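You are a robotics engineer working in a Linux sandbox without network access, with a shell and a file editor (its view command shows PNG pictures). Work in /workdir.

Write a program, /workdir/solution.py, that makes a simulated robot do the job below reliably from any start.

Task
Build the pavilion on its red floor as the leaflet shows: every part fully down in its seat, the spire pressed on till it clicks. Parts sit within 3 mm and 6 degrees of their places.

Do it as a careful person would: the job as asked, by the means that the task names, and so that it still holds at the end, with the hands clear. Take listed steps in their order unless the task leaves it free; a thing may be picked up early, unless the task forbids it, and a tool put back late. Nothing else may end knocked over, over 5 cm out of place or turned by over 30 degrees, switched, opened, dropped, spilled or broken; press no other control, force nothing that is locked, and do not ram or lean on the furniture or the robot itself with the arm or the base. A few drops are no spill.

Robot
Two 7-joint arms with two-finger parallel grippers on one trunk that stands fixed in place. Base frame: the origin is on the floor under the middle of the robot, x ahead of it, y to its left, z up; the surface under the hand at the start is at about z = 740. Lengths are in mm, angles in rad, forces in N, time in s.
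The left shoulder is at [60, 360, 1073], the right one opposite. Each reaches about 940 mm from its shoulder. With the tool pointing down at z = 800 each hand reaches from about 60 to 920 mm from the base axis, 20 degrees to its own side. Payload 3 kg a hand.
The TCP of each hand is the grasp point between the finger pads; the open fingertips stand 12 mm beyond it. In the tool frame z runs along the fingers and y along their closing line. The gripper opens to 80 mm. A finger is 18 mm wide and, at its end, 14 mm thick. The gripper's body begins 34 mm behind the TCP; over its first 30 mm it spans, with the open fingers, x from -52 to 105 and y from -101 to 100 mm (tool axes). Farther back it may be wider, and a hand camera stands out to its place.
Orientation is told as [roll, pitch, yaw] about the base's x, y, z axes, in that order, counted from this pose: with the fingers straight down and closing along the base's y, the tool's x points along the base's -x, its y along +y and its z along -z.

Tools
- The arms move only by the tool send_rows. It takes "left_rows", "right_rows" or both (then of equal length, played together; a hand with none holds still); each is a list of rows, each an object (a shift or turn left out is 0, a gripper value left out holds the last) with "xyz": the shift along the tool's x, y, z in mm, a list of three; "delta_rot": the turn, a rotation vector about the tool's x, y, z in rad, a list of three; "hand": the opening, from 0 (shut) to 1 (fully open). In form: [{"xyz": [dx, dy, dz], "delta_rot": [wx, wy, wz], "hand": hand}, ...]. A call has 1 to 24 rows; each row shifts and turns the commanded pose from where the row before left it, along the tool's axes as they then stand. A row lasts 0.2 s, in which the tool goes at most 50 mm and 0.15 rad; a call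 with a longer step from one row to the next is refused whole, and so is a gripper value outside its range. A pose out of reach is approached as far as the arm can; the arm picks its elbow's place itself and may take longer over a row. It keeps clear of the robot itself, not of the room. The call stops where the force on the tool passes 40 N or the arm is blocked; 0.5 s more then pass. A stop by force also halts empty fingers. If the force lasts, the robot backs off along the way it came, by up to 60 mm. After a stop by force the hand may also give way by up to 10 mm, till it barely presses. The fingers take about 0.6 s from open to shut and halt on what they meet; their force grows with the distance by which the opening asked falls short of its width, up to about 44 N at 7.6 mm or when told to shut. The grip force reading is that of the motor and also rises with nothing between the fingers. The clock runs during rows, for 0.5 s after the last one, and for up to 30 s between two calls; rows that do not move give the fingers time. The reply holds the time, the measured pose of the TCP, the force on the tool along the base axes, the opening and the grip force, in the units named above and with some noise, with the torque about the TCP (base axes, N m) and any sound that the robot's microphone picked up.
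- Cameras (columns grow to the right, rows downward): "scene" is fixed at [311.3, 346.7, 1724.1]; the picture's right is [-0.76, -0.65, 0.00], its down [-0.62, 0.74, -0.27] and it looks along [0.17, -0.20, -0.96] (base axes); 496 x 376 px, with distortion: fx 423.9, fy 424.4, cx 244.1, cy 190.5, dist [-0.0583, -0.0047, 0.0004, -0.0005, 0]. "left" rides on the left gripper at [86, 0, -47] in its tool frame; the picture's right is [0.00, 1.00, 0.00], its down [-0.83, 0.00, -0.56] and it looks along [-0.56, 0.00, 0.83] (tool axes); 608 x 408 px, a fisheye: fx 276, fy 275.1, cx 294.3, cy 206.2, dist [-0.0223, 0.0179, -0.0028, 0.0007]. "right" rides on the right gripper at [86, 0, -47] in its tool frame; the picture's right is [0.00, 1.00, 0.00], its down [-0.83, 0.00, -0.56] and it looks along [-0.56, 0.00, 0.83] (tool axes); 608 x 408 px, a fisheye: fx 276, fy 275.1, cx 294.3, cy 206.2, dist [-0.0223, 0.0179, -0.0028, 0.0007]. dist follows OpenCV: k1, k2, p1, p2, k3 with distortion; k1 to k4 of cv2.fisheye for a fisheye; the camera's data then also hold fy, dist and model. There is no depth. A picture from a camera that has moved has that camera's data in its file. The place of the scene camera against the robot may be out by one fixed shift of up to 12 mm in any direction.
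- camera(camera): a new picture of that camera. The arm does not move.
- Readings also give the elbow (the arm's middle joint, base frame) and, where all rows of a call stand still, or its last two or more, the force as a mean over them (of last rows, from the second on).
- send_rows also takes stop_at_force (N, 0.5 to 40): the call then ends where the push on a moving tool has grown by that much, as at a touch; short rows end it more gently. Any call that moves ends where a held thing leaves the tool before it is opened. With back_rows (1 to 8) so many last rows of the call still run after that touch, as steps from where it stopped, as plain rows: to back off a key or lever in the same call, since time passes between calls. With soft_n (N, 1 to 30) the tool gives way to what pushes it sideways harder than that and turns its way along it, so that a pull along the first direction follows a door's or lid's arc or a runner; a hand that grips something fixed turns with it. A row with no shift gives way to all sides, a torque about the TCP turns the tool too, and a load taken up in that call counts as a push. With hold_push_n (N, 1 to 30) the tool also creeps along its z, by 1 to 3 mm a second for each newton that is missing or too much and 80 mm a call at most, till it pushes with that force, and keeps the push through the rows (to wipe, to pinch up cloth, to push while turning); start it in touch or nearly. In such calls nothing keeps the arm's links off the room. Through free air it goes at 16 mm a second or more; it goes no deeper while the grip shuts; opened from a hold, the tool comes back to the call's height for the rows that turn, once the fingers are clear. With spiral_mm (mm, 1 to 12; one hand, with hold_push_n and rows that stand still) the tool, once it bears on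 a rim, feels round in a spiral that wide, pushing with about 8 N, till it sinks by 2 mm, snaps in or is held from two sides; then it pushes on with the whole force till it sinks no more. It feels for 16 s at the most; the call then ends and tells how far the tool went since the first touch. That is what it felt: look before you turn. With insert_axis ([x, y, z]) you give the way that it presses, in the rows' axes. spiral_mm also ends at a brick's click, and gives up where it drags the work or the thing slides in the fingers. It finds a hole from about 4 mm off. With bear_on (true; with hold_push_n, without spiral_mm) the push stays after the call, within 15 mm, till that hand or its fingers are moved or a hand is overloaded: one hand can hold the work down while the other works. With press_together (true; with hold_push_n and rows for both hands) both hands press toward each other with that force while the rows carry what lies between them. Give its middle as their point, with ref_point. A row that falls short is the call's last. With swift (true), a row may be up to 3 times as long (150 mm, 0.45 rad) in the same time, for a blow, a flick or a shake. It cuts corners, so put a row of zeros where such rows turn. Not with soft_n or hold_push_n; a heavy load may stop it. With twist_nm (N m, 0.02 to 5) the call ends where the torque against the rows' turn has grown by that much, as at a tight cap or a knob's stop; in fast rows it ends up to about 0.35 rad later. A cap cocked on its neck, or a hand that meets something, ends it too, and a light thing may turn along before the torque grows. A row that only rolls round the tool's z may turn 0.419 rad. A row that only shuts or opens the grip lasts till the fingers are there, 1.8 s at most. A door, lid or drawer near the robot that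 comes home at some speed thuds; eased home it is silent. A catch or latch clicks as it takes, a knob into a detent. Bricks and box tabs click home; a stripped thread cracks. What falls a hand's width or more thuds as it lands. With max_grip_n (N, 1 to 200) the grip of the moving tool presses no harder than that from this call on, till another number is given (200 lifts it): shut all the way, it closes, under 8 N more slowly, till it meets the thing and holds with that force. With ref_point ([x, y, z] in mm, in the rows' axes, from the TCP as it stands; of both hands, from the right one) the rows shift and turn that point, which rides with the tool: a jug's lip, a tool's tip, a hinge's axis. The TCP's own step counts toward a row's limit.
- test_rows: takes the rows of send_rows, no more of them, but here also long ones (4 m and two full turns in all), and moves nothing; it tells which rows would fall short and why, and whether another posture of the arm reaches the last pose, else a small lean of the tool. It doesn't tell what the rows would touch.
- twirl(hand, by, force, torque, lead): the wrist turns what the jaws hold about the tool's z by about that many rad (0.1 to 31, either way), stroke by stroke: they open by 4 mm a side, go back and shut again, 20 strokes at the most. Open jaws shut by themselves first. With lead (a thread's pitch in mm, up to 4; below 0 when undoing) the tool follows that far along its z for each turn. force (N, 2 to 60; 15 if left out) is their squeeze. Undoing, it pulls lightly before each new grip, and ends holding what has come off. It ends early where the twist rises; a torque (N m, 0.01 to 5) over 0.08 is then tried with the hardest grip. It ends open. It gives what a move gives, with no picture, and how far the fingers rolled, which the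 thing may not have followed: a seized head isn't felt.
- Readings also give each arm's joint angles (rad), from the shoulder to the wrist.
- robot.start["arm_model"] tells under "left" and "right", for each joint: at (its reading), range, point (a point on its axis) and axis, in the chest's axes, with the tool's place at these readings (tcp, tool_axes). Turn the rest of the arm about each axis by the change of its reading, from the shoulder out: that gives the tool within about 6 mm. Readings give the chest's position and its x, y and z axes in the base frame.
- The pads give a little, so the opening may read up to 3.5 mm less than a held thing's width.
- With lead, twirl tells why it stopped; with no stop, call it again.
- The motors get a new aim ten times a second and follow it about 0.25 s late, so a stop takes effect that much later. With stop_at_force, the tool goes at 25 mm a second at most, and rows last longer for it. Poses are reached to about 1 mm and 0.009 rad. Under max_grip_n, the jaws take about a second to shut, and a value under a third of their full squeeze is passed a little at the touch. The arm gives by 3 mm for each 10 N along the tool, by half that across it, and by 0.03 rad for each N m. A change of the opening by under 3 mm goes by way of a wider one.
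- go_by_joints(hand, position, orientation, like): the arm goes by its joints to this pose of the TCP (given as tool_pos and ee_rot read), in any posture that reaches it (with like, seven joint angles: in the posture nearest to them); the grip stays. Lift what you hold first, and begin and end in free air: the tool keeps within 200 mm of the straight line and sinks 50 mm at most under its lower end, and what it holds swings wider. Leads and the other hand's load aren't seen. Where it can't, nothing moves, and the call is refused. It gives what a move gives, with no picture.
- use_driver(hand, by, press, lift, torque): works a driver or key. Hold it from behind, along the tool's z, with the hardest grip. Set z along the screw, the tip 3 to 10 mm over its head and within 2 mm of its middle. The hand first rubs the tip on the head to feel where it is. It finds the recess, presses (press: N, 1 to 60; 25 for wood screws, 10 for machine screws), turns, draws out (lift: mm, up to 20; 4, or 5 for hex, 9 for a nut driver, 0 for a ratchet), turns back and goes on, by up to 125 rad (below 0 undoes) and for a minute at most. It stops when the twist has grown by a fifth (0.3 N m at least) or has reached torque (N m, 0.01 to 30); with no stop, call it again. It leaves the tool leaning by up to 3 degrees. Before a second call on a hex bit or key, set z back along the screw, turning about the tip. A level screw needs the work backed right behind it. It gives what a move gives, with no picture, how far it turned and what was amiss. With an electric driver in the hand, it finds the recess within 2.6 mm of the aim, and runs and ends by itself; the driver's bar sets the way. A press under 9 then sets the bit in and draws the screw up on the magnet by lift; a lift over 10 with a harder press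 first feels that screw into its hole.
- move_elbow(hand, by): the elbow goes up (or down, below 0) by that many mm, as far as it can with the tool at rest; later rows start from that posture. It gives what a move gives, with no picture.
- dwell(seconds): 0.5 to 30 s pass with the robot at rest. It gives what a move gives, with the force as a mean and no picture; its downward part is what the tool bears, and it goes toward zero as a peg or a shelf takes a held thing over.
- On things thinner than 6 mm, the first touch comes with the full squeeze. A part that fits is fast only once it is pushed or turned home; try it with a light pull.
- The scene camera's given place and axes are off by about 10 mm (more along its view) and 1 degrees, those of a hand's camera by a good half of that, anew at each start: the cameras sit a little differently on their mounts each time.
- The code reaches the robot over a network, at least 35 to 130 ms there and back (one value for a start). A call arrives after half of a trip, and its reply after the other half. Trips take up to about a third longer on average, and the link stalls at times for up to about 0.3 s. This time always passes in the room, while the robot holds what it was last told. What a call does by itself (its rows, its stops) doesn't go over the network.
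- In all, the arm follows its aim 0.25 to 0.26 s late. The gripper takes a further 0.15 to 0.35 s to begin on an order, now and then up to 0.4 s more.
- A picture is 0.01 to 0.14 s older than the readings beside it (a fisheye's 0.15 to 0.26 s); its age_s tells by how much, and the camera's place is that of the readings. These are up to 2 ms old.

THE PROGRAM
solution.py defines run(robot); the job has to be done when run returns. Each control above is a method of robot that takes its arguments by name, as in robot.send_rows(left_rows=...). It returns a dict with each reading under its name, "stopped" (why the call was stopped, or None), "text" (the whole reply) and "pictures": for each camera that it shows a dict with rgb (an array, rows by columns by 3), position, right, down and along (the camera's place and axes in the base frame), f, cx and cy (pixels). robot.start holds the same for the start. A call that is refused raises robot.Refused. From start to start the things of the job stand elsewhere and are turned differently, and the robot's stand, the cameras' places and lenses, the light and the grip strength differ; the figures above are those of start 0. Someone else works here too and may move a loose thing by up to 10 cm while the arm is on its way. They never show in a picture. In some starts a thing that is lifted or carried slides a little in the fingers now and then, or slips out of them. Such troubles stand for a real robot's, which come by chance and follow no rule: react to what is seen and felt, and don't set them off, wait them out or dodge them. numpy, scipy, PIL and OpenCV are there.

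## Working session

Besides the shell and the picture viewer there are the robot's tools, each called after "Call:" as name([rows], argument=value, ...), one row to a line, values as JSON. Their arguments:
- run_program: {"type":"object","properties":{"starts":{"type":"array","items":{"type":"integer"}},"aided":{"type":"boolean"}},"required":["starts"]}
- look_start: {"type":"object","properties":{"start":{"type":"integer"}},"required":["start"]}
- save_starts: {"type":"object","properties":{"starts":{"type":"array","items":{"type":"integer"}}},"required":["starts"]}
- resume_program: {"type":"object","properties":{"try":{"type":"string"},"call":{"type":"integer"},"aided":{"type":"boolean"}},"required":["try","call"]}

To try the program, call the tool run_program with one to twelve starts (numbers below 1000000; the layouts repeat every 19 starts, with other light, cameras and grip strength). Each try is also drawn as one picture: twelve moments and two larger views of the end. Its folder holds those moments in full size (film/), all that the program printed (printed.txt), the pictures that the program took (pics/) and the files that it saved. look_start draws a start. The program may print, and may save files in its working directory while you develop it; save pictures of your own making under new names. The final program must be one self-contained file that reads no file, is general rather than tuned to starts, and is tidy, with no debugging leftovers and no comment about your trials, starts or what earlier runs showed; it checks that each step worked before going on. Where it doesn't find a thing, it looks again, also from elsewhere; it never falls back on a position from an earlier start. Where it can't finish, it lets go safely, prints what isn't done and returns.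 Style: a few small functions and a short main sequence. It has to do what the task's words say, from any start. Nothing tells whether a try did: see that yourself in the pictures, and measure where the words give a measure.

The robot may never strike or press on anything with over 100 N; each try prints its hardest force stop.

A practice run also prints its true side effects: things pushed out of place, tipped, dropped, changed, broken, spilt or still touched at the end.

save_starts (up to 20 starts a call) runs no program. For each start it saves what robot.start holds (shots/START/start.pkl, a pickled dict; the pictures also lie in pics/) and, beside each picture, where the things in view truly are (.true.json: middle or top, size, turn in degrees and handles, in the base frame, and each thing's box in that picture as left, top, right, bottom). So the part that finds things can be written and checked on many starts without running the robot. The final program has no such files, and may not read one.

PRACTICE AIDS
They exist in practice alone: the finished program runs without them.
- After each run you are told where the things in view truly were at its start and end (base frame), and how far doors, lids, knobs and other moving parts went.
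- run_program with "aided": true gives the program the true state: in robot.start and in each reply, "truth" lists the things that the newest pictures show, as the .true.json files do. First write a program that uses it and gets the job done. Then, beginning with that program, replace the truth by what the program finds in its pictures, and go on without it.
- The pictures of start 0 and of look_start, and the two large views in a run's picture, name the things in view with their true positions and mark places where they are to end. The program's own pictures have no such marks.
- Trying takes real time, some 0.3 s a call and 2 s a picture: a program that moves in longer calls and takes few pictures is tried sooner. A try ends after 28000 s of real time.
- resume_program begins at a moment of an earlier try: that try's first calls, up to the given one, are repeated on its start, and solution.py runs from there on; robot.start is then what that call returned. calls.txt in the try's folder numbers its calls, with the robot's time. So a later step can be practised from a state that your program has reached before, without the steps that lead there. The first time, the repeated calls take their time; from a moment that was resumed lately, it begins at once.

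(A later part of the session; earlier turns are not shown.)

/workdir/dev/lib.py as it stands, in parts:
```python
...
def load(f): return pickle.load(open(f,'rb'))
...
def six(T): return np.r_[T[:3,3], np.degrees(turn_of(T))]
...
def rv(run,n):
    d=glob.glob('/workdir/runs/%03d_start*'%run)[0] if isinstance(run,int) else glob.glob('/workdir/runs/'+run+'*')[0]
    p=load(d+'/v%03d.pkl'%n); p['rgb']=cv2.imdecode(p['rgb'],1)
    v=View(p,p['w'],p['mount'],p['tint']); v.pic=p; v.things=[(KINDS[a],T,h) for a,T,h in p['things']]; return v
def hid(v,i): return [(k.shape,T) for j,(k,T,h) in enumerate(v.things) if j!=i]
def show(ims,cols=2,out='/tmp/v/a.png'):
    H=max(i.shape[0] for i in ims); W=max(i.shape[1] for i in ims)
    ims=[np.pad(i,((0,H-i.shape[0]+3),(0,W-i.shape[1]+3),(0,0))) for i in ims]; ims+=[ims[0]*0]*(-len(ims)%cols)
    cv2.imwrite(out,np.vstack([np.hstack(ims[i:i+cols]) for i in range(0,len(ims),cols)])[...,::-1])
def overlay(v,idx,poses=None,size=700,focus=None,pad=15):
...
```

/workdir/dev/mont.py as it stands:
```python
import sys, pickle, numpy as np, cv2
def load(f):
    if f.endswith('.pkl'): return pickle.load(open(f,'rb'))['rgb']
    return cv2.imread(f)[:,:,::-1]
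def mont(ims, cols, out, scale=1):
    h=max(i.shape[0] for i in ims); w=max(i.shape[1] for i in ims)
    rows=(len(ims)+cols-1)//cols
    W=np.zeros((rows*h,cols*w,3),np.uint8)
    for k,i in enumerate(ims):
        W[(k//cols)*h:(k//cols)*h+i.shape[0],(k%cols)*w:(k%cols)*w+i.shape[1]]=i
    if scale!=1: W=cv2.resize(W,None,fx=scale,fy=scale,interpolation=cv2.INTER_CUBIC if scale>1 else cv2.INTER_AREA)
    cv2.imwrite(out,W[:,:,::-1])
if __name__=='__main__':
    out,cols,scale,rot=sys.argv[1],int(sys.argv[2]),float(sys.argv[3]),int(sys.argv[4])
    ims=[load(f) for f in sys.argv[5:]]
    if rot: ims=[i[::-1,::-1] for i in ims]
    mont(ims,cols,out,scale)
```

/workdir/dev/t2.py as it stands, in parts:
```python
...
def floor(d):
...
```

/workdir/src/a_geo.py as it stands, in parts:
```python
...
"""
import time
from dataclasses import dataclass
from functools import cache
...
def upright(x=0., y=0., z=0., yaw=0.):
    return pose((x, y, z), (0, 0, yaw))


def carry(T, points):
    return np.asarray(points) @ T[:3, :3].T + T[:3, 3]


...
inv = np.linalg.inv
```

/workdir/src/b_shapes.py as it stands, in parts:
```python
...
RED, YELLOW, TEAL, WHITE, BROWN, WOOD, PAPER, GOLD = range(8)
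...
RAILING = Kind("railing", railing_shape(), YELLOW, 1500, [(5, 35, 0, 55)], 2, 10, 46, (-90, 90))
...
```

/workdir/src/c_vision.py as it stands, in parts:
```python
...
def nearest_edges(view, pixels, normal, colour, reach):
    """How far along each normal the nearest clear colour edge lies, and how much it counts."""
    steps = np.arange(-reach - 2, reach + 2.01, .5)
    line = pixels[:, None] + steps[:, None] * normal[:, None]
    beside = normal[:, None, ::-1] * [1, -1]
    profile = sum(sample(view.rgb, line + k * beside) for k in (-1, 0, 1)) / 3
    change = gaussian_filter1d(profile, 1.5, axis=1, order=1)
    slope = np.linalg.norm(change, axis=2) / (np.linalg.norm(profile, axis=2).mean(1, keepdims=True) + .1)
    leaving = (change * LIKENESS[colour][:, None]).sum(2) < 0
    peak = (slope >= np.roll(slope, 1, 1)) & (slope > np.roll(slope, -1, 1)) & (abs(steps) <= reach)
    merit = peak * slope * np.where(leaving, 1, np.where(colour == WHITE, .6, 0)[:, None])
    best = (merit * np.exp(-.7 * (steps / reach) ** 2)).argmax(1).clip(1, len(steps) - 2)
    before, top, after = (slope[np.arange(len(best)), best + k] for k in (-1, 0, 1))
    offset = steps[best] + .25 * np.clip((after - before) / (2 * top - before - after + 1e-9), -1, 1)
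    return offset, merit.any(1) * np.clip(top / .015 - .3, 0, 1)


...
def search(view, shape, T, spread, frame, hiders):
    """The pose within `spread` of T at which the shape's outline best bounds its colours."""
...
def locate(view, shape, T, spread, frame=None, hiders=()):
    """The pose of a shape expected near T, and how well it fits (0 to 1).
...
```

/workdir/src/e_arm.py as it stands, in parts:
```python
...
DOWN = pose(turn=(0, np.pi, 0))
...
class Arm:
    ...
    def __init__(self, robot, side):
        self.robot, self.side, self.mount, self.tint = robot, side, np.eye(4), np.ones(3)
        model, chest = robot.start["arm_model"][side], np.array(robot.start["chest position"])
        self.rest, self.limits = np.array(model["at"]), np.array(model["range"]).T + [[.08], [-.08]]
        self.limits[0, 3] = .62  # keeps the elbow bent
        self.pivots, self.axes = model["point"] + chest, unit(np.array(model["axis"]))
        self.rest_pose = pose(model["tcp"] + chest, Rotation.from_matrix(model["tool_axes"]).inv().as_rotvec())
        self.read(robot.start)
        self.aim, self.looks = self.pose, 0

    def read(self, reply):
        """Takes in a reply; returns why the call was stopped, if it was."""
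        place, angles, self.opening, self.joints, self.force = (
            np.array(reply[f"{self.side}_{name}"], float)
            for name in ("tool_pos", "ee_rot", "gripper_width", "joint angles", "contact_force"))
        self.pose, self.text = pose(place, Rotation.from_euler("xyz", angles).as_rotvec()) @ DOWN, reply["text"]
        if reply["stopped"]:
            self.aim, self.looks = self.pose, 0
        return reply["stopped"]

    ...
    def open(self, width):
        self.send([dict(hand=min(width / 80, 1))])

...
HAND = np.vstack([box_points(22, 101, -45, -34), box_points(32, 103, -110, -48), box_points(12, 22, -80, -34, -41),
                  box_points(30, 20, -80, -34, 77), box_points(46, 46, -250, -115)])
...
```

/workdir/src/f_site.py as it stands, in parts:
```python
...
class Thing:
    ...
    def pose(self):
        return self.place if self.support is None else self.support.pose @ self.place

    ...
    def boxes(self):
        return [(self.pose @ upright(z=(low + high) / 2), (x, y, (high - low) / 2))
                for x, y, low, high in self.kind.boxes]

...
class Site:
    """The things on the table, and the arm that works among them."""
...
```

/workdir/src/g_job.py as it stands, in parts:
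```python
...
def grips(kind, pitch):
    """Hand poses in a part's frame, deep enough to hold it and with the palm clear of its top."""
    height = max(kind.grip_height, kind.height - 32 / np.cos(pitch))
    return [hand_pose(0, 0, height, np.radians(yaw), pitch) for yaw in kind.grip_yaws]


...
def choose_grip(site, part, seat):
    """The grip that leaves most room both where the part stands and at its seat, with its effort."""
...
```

```bash
cd /workdir && ls runs/020_start3 | grep -v pkl; ls runs/020_start3/film; tail -60 runs/020_start3/log.txt; cat dev/plan.py dev/t18.py
```

```text
calls.txt
film
film.png
log.txt
pics
printed.txt
solution.py
00_0s.png
01_29s.png
02_77s.png
03_101s.png
04_120s.png
05_151s.png
06_180s.png
07_232s.png
08_274s.png
09_341s.png
10_399s.png
11_480s.png
 391   v80 spot roof 0.95 d [-0.3 -0.3  0.   0.   0.   0.1] [694.7 171.3 866.7]
 391   misfit 0.39 0.0 0.002 [ 0.3 -0.3]
 391 GRIP dome 1.84 at [564.3 230.4 738.7] h 21 yaw,pitch [-135.    34.4]
 396   swing [694.4 171.3 990.7] err 0.6
 399   swing [564.3 230.4 990.7] err 0.4
 400   swing [564.3 230.4 860.7] err 0.3
 400   v81 spot dome 0.83 d [0.1 0.4 0.  0.  0.  0. ] [564.4 230.7 738.7]
 403   v82 spot dome 0.79 d [-0.2 -0.2  0.   0.   0.   0. ] [564.3 230.5 738.7]
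 408   v83 spot dome 0.78 d [0.4 0.6 0.  0.  0.  0. ] [564.7 231.1 738.7]
 411   closed 53.4 [-0.1  0.4  0.5]
 411   v84 spot dome 0.67 d [-0.  -0.2  0.   0.   0.   0. ] [564.6 231.  738.7]
 411   v84 held dome 0.83 [ 0.9 -0.1 -0.6] [0.2 0.2 0.8]
 414   v85 held dome 0.83 [-0.4 -0.1 -0. ] [-0.1 -0.8  0.2]
 417   swing [565.1 230.2 950.9] err 0.5
 419   swing [695.  171.2 985.1] err 0.2
 419   v86 held dome 0.79 [ 0.  -0.  -0.1] [-0.  -0.1  0.5]
 419   v86 spot roof 0.95 d [ 1.4 -0.   0.   0.   0.   0.4] [696.1 171.2 866.7]
 419   misfit 1.48 34.6 0.004 [-1.2  0.3]
 422   v87 held dome 0.77 [ 0.   0.  -0.2] [-0.  -0.3  0.3]
 422   v87 spot roof 0.96 d [-0.2  0.2  0.   0.   0.  -0. ] [695.9 171.5 866.7]
 422   misfit 0.68 11.4 0.004 [-0.2 -0.7]
 424   v88 held dome 0.79 [ 0.3  0.1 -0.4] [ 0.1 -0.2  0.2]
 424   v88 spot roof 0.93 d [-0.  -0.1  0.   0.   0.   0. ] [695.9 171.3 866.7]
 424   misfit 0.61 0.4 0.004 [-0.4 -0.3]
 426   PROBE F [ 0.8 -0.2  0.2] [ 0.1 -0.8 -0.5]
 428   REPLY stopped in row 10 (left hand): the force on the tool changed by as muc [] F [-0.7  0.3 -0.3] w 53.4
 428   misfit 1.19 -0.3 0.005 [ 0.8 -0.6]
 432   v89 spot dome 0.73 d [ 0.5 -0.4  0.   0.   0.  -0. ] [696.4 171.  900.9]
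 432   misfit 0.61 0.0 0.000 [0.4 0.4]
 432 GRIP spire 1.08 at [554.4 127.8 738.7] h 15 yaw,pitch [ 0. -0.]
 438   swing [ 695.8  171.  1056.7] err 0.7
 442   swing [ 554.4  127.8 1056.7] err 0.5
 444   swing [554.4 127.8 836.7] err 0.5
 444   v90 spot spire 1.00 d [ 0.3 -0.4  0.   0.   0.   0. ] [554.7 127.4 738.7]
 446   v91 spot spire 0.98 d [0.3 0.2 0.  0.  0.  0. ] [555.  127.6 738.7]
 450   v92 spot spire 0.75 d [0.3 0.2 0.  0.  0.  0. ] [555.2 127.8 738.7]
 454   closed 16.3 [ 0.1  0.9 -0.5]
 454   v93 spot spire 0.74 d [ 0.3 -0.5  0.   0.   0.   0. ] [555.5 127.2 738.7]
 454   v93 held spire 0.76 [ 0.1 -0.2 -0.2] [ 0.4 -0.7  0.2]
 457   v94 held spire 0.59 [ 3.9 -1.2  3. ] [ 0.1  3.4 -2.4]
 459   swing [554.8 128.9 943.8] err 0.3
 461   swing [ 697.9  173.  1029.4] err 0.7
 461   v95 held spire 0.93 [-2.6  1.3 -3.6] [-0.4 -0.4 -0.6]
 461   v95 spot dome 0.70 d [-0.5  0.2  0.   0.   0.  -0. ] [695.9 171.1 900.9]
 461   misfit 2.93 38.9 0.007 [-2.8  1. ]
 464   v96 held spire 1.00 [-0.1  0.1  0.1] [-0.2  0.5 -0.3]
 464   v96 spot dome 0.88 d [-0.1 -0.1  0.   0.   0.  -0. ] [695.8 171.  900.9]
 464   misfit 0.25 10.4 0.007 [-0.1  0.2]
 465   v97 held spire 0.98 [-0.2  0.  -0. ] [-0.1 -1.2 -3.2]
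 465   v97 spot dome 0.86 d [-0.  0.  0.  0.  0. -0.] [695.7 171.  900.9]
 465   misfit 0.98 0.3 0.007 [-0.7 -0.7]
 468   PROBE F [-1.2  0.2 -0.1] [-0.1  0.2  0.3]
 470   REPLY stopped in row 8 (left hand): the force on the tool changed by as much ['heard: snap'] F [-0.3 -1.1  0.4] w 16.3
 470   misfit 0.49 -0.5 0.008 [-0.1  0.5]
 472   REPLY stopped in row 9 (left hand): the force on the tool changed by as much [] F [0.2 0.7 1.7] w 16.3
 475   REPLY stopped in row 8 (left hand): the force on the tool changed by as much [] F [-0.3  0.5  1.2] w 16.3
 477   REPLY stopped in row 8 (left hand): the force on the tool changed by as much [] F [ 0.4 -0.1 -0.2] w 16.3
 480   v98 spot spire 0.49 d [-1.3 -1.4  0.   0.   0.  -0. ] [694.5 169.6 951.5]
 480   misfit 0.00 0.0 0.000 [0. 0.]
 480 TROUBLE the spire does not sit right
import pickle,numpy as np,cv2,re,ast
txt=open('truth.txt').read()
ims=[]
for k in range(19):
    blk=txt.split('==  %d '%k if k<10 else '== %d '%k)
    blk=re.split(r'== +%d '%k,txt)[1].split('==')[0]
    im=np.full((400,560,3),255,np.uint8)
    def px(p): return (int((700-p[1])*.42),int((1100-p[0])*.42))
    for l in blk.split('\n')[1:]:
        m=re.match(r'\s+(.*?) (\[.*?\]) (\[.*?\]) (\S+) ',l)
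        if not m: continue
        n,c,s,y=m[1],eval(m[2]),eval(m[3]),np.radians(float(m[4]))
        R=np.array([[np.cos(y),-np.sin(y)],[np.sin(y),np.cos(y)]])
        P=np.array([[1,1],[-1,1],[-1,-1],[1,-1]])*np.array(s[:2])/2@R.T+c[:2]
        col={'pavilion floor':(0,0,200),'pavilion roof':(200,0,200),'onion dome':(0,200,200),'spire':(0,60,120),'flower urn':(160,160,0),'foam railing':(0,200,200),'foam pillar':(0,0,0)}.get(n,(150,150,150))
        cv2.polylines(im,[np.array([px(p) for p in P])],True,col,2)
        if n=='pavilion floor':
            for sx in(-52,52):
                cv2.line(im,px(R@[sx,-35]+c[:2]),px(R@[sx,35]+c[:2]),col,2)
    cv2.putText(im,str(k),(5,25),0,1,(0,0,0),2); cv2.circle(im,px((160,360)),4,(255,0,0),-1)
    cv2.rectangle(im,(0,0),(559,399),(0,0,0),1)
    ims.append(im)
ims.append(ims[0]*0)
cv2.imwrite('/tmp/v/a.png',cv2.resize(np.vstack([np.hstack(ims[i*4:i*4+4]) for i in range(5)]),None,fx=.8,fy=.8,interpolation=cv2.INTER_AREA))
exec(open('/workdir/dev/lib.py').read())
RACK=[(RAILING,upright(x,-85,8.5)) for x in (-36,36)]+[(PILLAR,upright(x,y,8.5)) for x in (-36,36) for y in (0,110)]
class R: pass
def boxes(kind,T): return [(T@pose((0,0,(l+h)/2)),(x,y,(h-l)/2)) for x,y,l,h in kind.boxes]
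PITCHES=(0,.2,-.2,.4,-.4,.6)
def grips(kind): return {(y,p):hand_pose(0,0,max(kind.grip_height,kind.height-32/np.cos(p)),np.radians(y),p) for y in kind.grip_yaws for p in PITCHES}
def room(arm,tool,op,B,fixed):
    g=gaps(B,carry(tool,hand_points(op)))
    g[0]+=20*(g[0]>2)
    if g.min()<-30: return g.min()
    for T in (tool,raised(tool,100)):
        q=arm.solve(T)
        if q is None: return -99
        g=np.r_[g,gaps(fixed,arm.forward(q)[1][3:5],np.array([125,85]))]
    return g.min()
for k in map(int,sys.argv[1:]):
    W=load(f'data/world{k}.pkl'); r=R(); r.start=load(f'shots/{k}/start.pkl'); arm=Arm(r,'left'); t0=time.time()
    th=[[FLOOR,W['floor']],[BLOCK,W['block']]]+[[a,W['block']@b] for a,b in RACK]+[[a,W[a.name]] for a in (URN,ROOF,DOME,SPIRE)]
    F=W['floor']
    steps=[(8,F@upright(z=13)),(2,F@upright(52,0,13)),(3,F@upright(-52,0,13))]+[(4+i,F@upright(*c,13)) for i,c in enumerate(CORNERS)]+[(9,F@upright(z=128)),(10,F@upright(z=162.2)),(11,F@upright(z=212.8))]
    out=[]
    for i,S in steps:
        kind,P=th[i]; B=W['fixed']+[b for j,t in enumerate(th) if j!=i for b in boxes(*t)]
        G=grips(kind)
        a={key:room(arm,P@g,kind.width+20,B,W['fixed']) for key,g in G.items()}
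        b={key:room(arm,S@g,kind.width+8,B,W['fixed']) for key,g in G.items()}
        per=360//(kind.turns or 24)
        best=max(((min(a[y,p],b[y2,p],8)-4*abs(p-kind.grip_pitch),a[y,p],b[y2,p],p) for y,p in G for y2 in kind.grip_yaws if (y-y2)%per==0))
        out.append('%s %s%.0f/%.0f@%.1f'%(kind.name[:2],'**' if min(best[1:3])<3 else '',best[1],best[2],best[3]))
        th[i][1]=S
    print(k,' | '.join(out),'%.0fs'%(time.time()-t0),flush=True)
```

View /workdir/runs/020_start3/film.png

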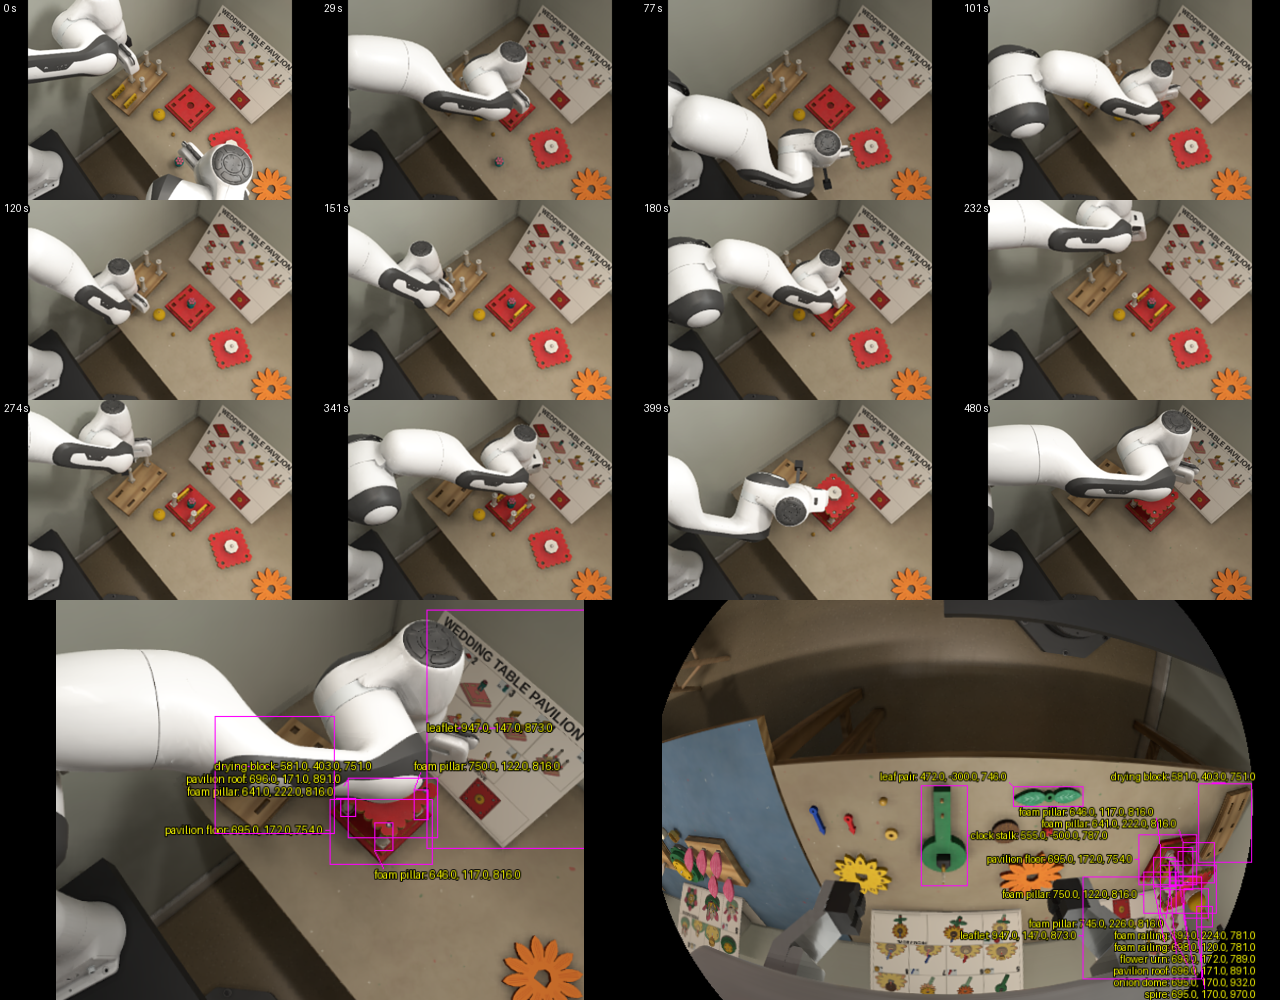

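```bash
cd /workdir && cat > /tmp/s.py <<'E'
exec(open('/workdir/dev/lib.py').read())
ims=[]
for n in (92,93,94,96,97,98):
    v=rv(20,n); ims.append(overlay(v,[5,4] if n>95 else [5],size=480,focus=0,pad=45))
show(ims,3)
E
python3 /tmp/s.py
```

```text
(no output)
```

View /tmp/v/a.png

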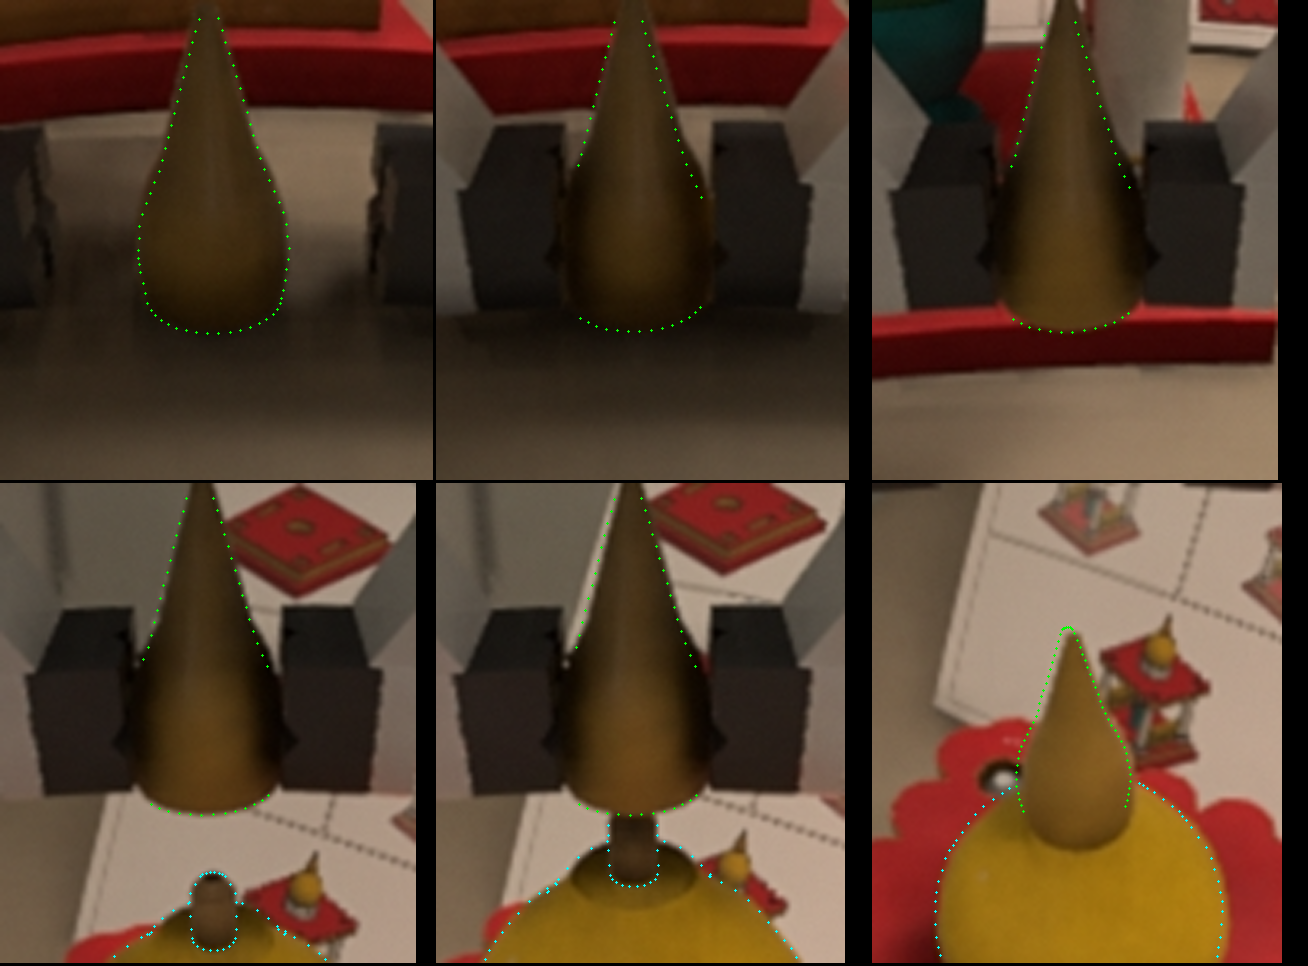

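```bash
cd /workdir && cat >> dev/lib.py <<'E'
class FakeRobot: pass
def world(k):
    W=load(f'/workdir/data/world{k}.pkl'); r=FakeRobot(); r.start=load(f'/workdir/shots/{k}/start.pkl'); s=Site(r)
    s.table,s.fixed=W['table'],W['fixed']
    for t in s.things[:6]: t.place=W[t.kind.name]
    return s
def plan(s,size=1.):
    im=np.full((int(520*size),int(800*size),3),255,np.uint8)
    def px(p): return (int((680-p[1])*size*.8),int((1000-p[0])*size*.8))
    def poly(P,c,t=1): cv2.polylines(im,[cv2.convexHull(np.array([px(p) for p in P]))],True,c,t)
    for T,h in s.fixed[1:]:
        P=carry(T,np.array(list(product(*[(-a,a) for a in h])))); poly(P,(150,150,150))
    for t in s.things:
        for T,h in t.boxes[:1]: poly(carry(T,np.array(list(product(*[(-a,a) for a in h])))),dict(floor=(220,0,0),roof=(220,0,220),dome=(200,200,0),railing=(200,200,0),urn=(0,160,160),spire=(120,60,0)).get(t.kind.name,(0,0,0)),2)
    return im,poly
E
cat > /tmp/s.py <<'E'
exec(open('/workdir/dev/lib.py').read())
ims=[]
for k in (0,5,8,9,13,15,6,12,14):
    s=world(k); im,poly=plan(s,.6)
    for r in s.things[6:8]: poly(carry(r.pose@grips(RAILING,0)[0],HAND[HAND[:,2]>-112]),(0,0,255))
    for x in (-52,52): poly(carry(s.floor.pose@upright(x,0,13)@grips(RAILING,0)[0],HAND[HAND[:,2]>-112]),(0,180,0))
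    cv2.putText(im,str(k),(5,25),0,1,(0,0,0),2); ims.append(im)
show(ims,3)
t=time.time(); choose_grip(s,s.things[6],s.floor.pose@upright(52,0,13)); print(time.time()-t)
t=time.time(); choose_grip(s,s.things[8],s.floor.pose@upright(52,52,13)); print(time.time()-t)
E
python3 /tmp/s.py
```

```text
0.03284573554992676
0.3538393974304199
```

View /tmp/v/a.png

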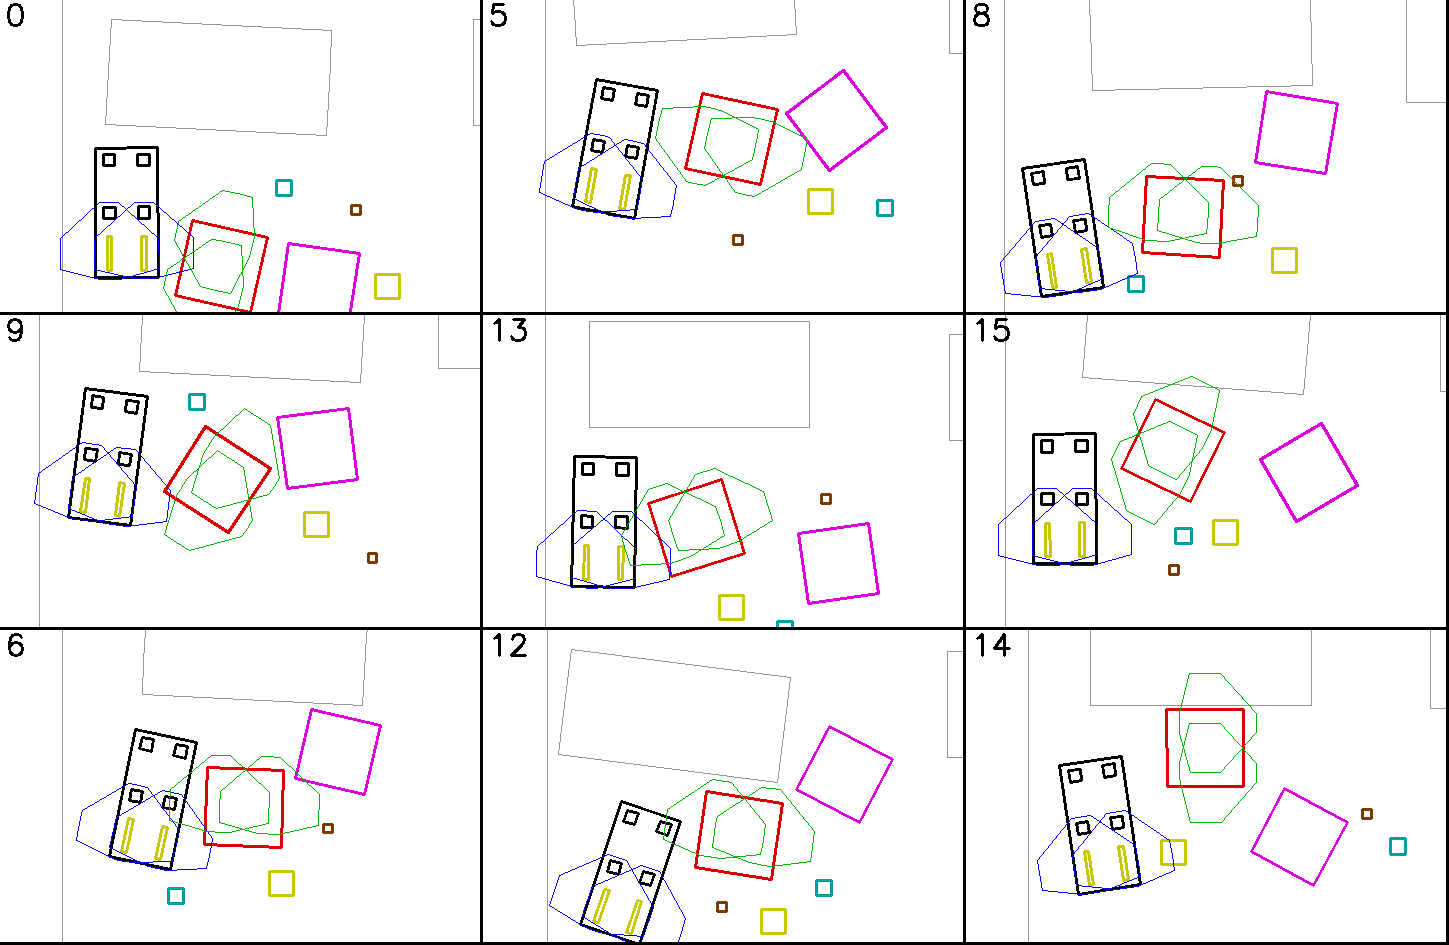

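```bash
cd /workdir && python3 - <<'E'
import re
def sub(f,a,b,n=1):
    s=open(f).read(); assert s.count(a)>=1,(f,a); open(f,'w').write(s.replace(a,b) if n==0 else s.replace(a,b,n))
sub('src/e_arm.py','''        self.read(robot.start)
        self.aim, self.looks = self.pose, 0
''','''        self.clicked = False
        self.read(robot.start)
        self.aim, self.looks = self.pose, 0
''')
sub('src/e_arm.py','''        self.pose, self.text = pose(place, Rotation.from_euler("xyz", angles).as_rotvec()) @ DOWN, reply["text"]
''','''        self.pose = pose(place, Rotation.from_euler("xyz", angles).as_rotvec()) @ DOWN
        self.clicked |= bool(re.search("heard:.*(snap|click)", reply["text"]))
''')
sub('src/a_geo.py','import time\n','import re\nimport time\n')
sub('src/c_vision.py','np.where(colour == WHITE, .6, 0)','np.isin(colour, (WHITE, BROWN)) * .6')
s=open('src/c_vision.py').read()
s=s.replace("np.where(leaving, 1, np.isin(colour, (WHITE, BROWN)) * .6[:, None])","np.where(leaving, 1, .6 * np.isin(colour, (WHITE, BROWN))[:, None])")
open('src/c_vision.py','w').write(s)
E
grep -n "merit = " src/c_vision.py
cat > /tmp/s.py <<'E'
exec(open('/workdir/dev/lib.py').read())
for n in range(90,99):
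    v=rv(20,n); k,T,h=v.things[5]
    if h or n==93: sp,fr=(2, 1.5, 2, .02, .05, .05),v.tool
    else: sp,fr=(6,6,0,0,0,0),pose(T[:3,3])
    T2,f=locate(v,k.shape,T,sp,fr,hid(v,5)); print(n,h,'%.2f'%f,six(T2),(inv(v.tool)@T2)[:3,3])
E
python3 /tmp/s.py
```

```text
79:    merit = peak * slope * np.where(leaving, 1, .6 * np.isin(colour, (WHITE, BROWN))[:, None])
90 False 1.00 [554.68 127.44 738.67   0.     0.     0.  ] [-0.09 -0.03 98.13]
91 False 0.98 [554.95 127.6  738.67   0.     0.     0.  ] [ 0.12 -0.74 57.86]
92 False 0.79 [555.28 127.75 738.67   0.     0.     0.  ] [-1.22 -0.09 15.94]
93 False 0.92 [553.02 127.1  740.48  -0.13   0.72   0.09] [ 1.83 -0.02 12.89]
94 True 0.95 [553.41 129.15 800.38   0.09   0.38   0.21] [ 1.42  0.27 13.38]
95 True 0.98 [ 697.74  173.29 1015.52    0.21   -0.51   33.75] [ 0.72  0.13 14.03]
96 True 1.00 [695.79 171.21 975.99   0.26  -0.6   33.65] [ 0.66  0.14 14.05]
97 True 0.98 [696.84 170.68 964.95   0.24  -1.57  35.68] [ 0.55  0.04 14.02]
98 False 0.96 [695.01 169.75 951.47   0.     0.    33.03] [ 4.32 -1.03 74.82]
```

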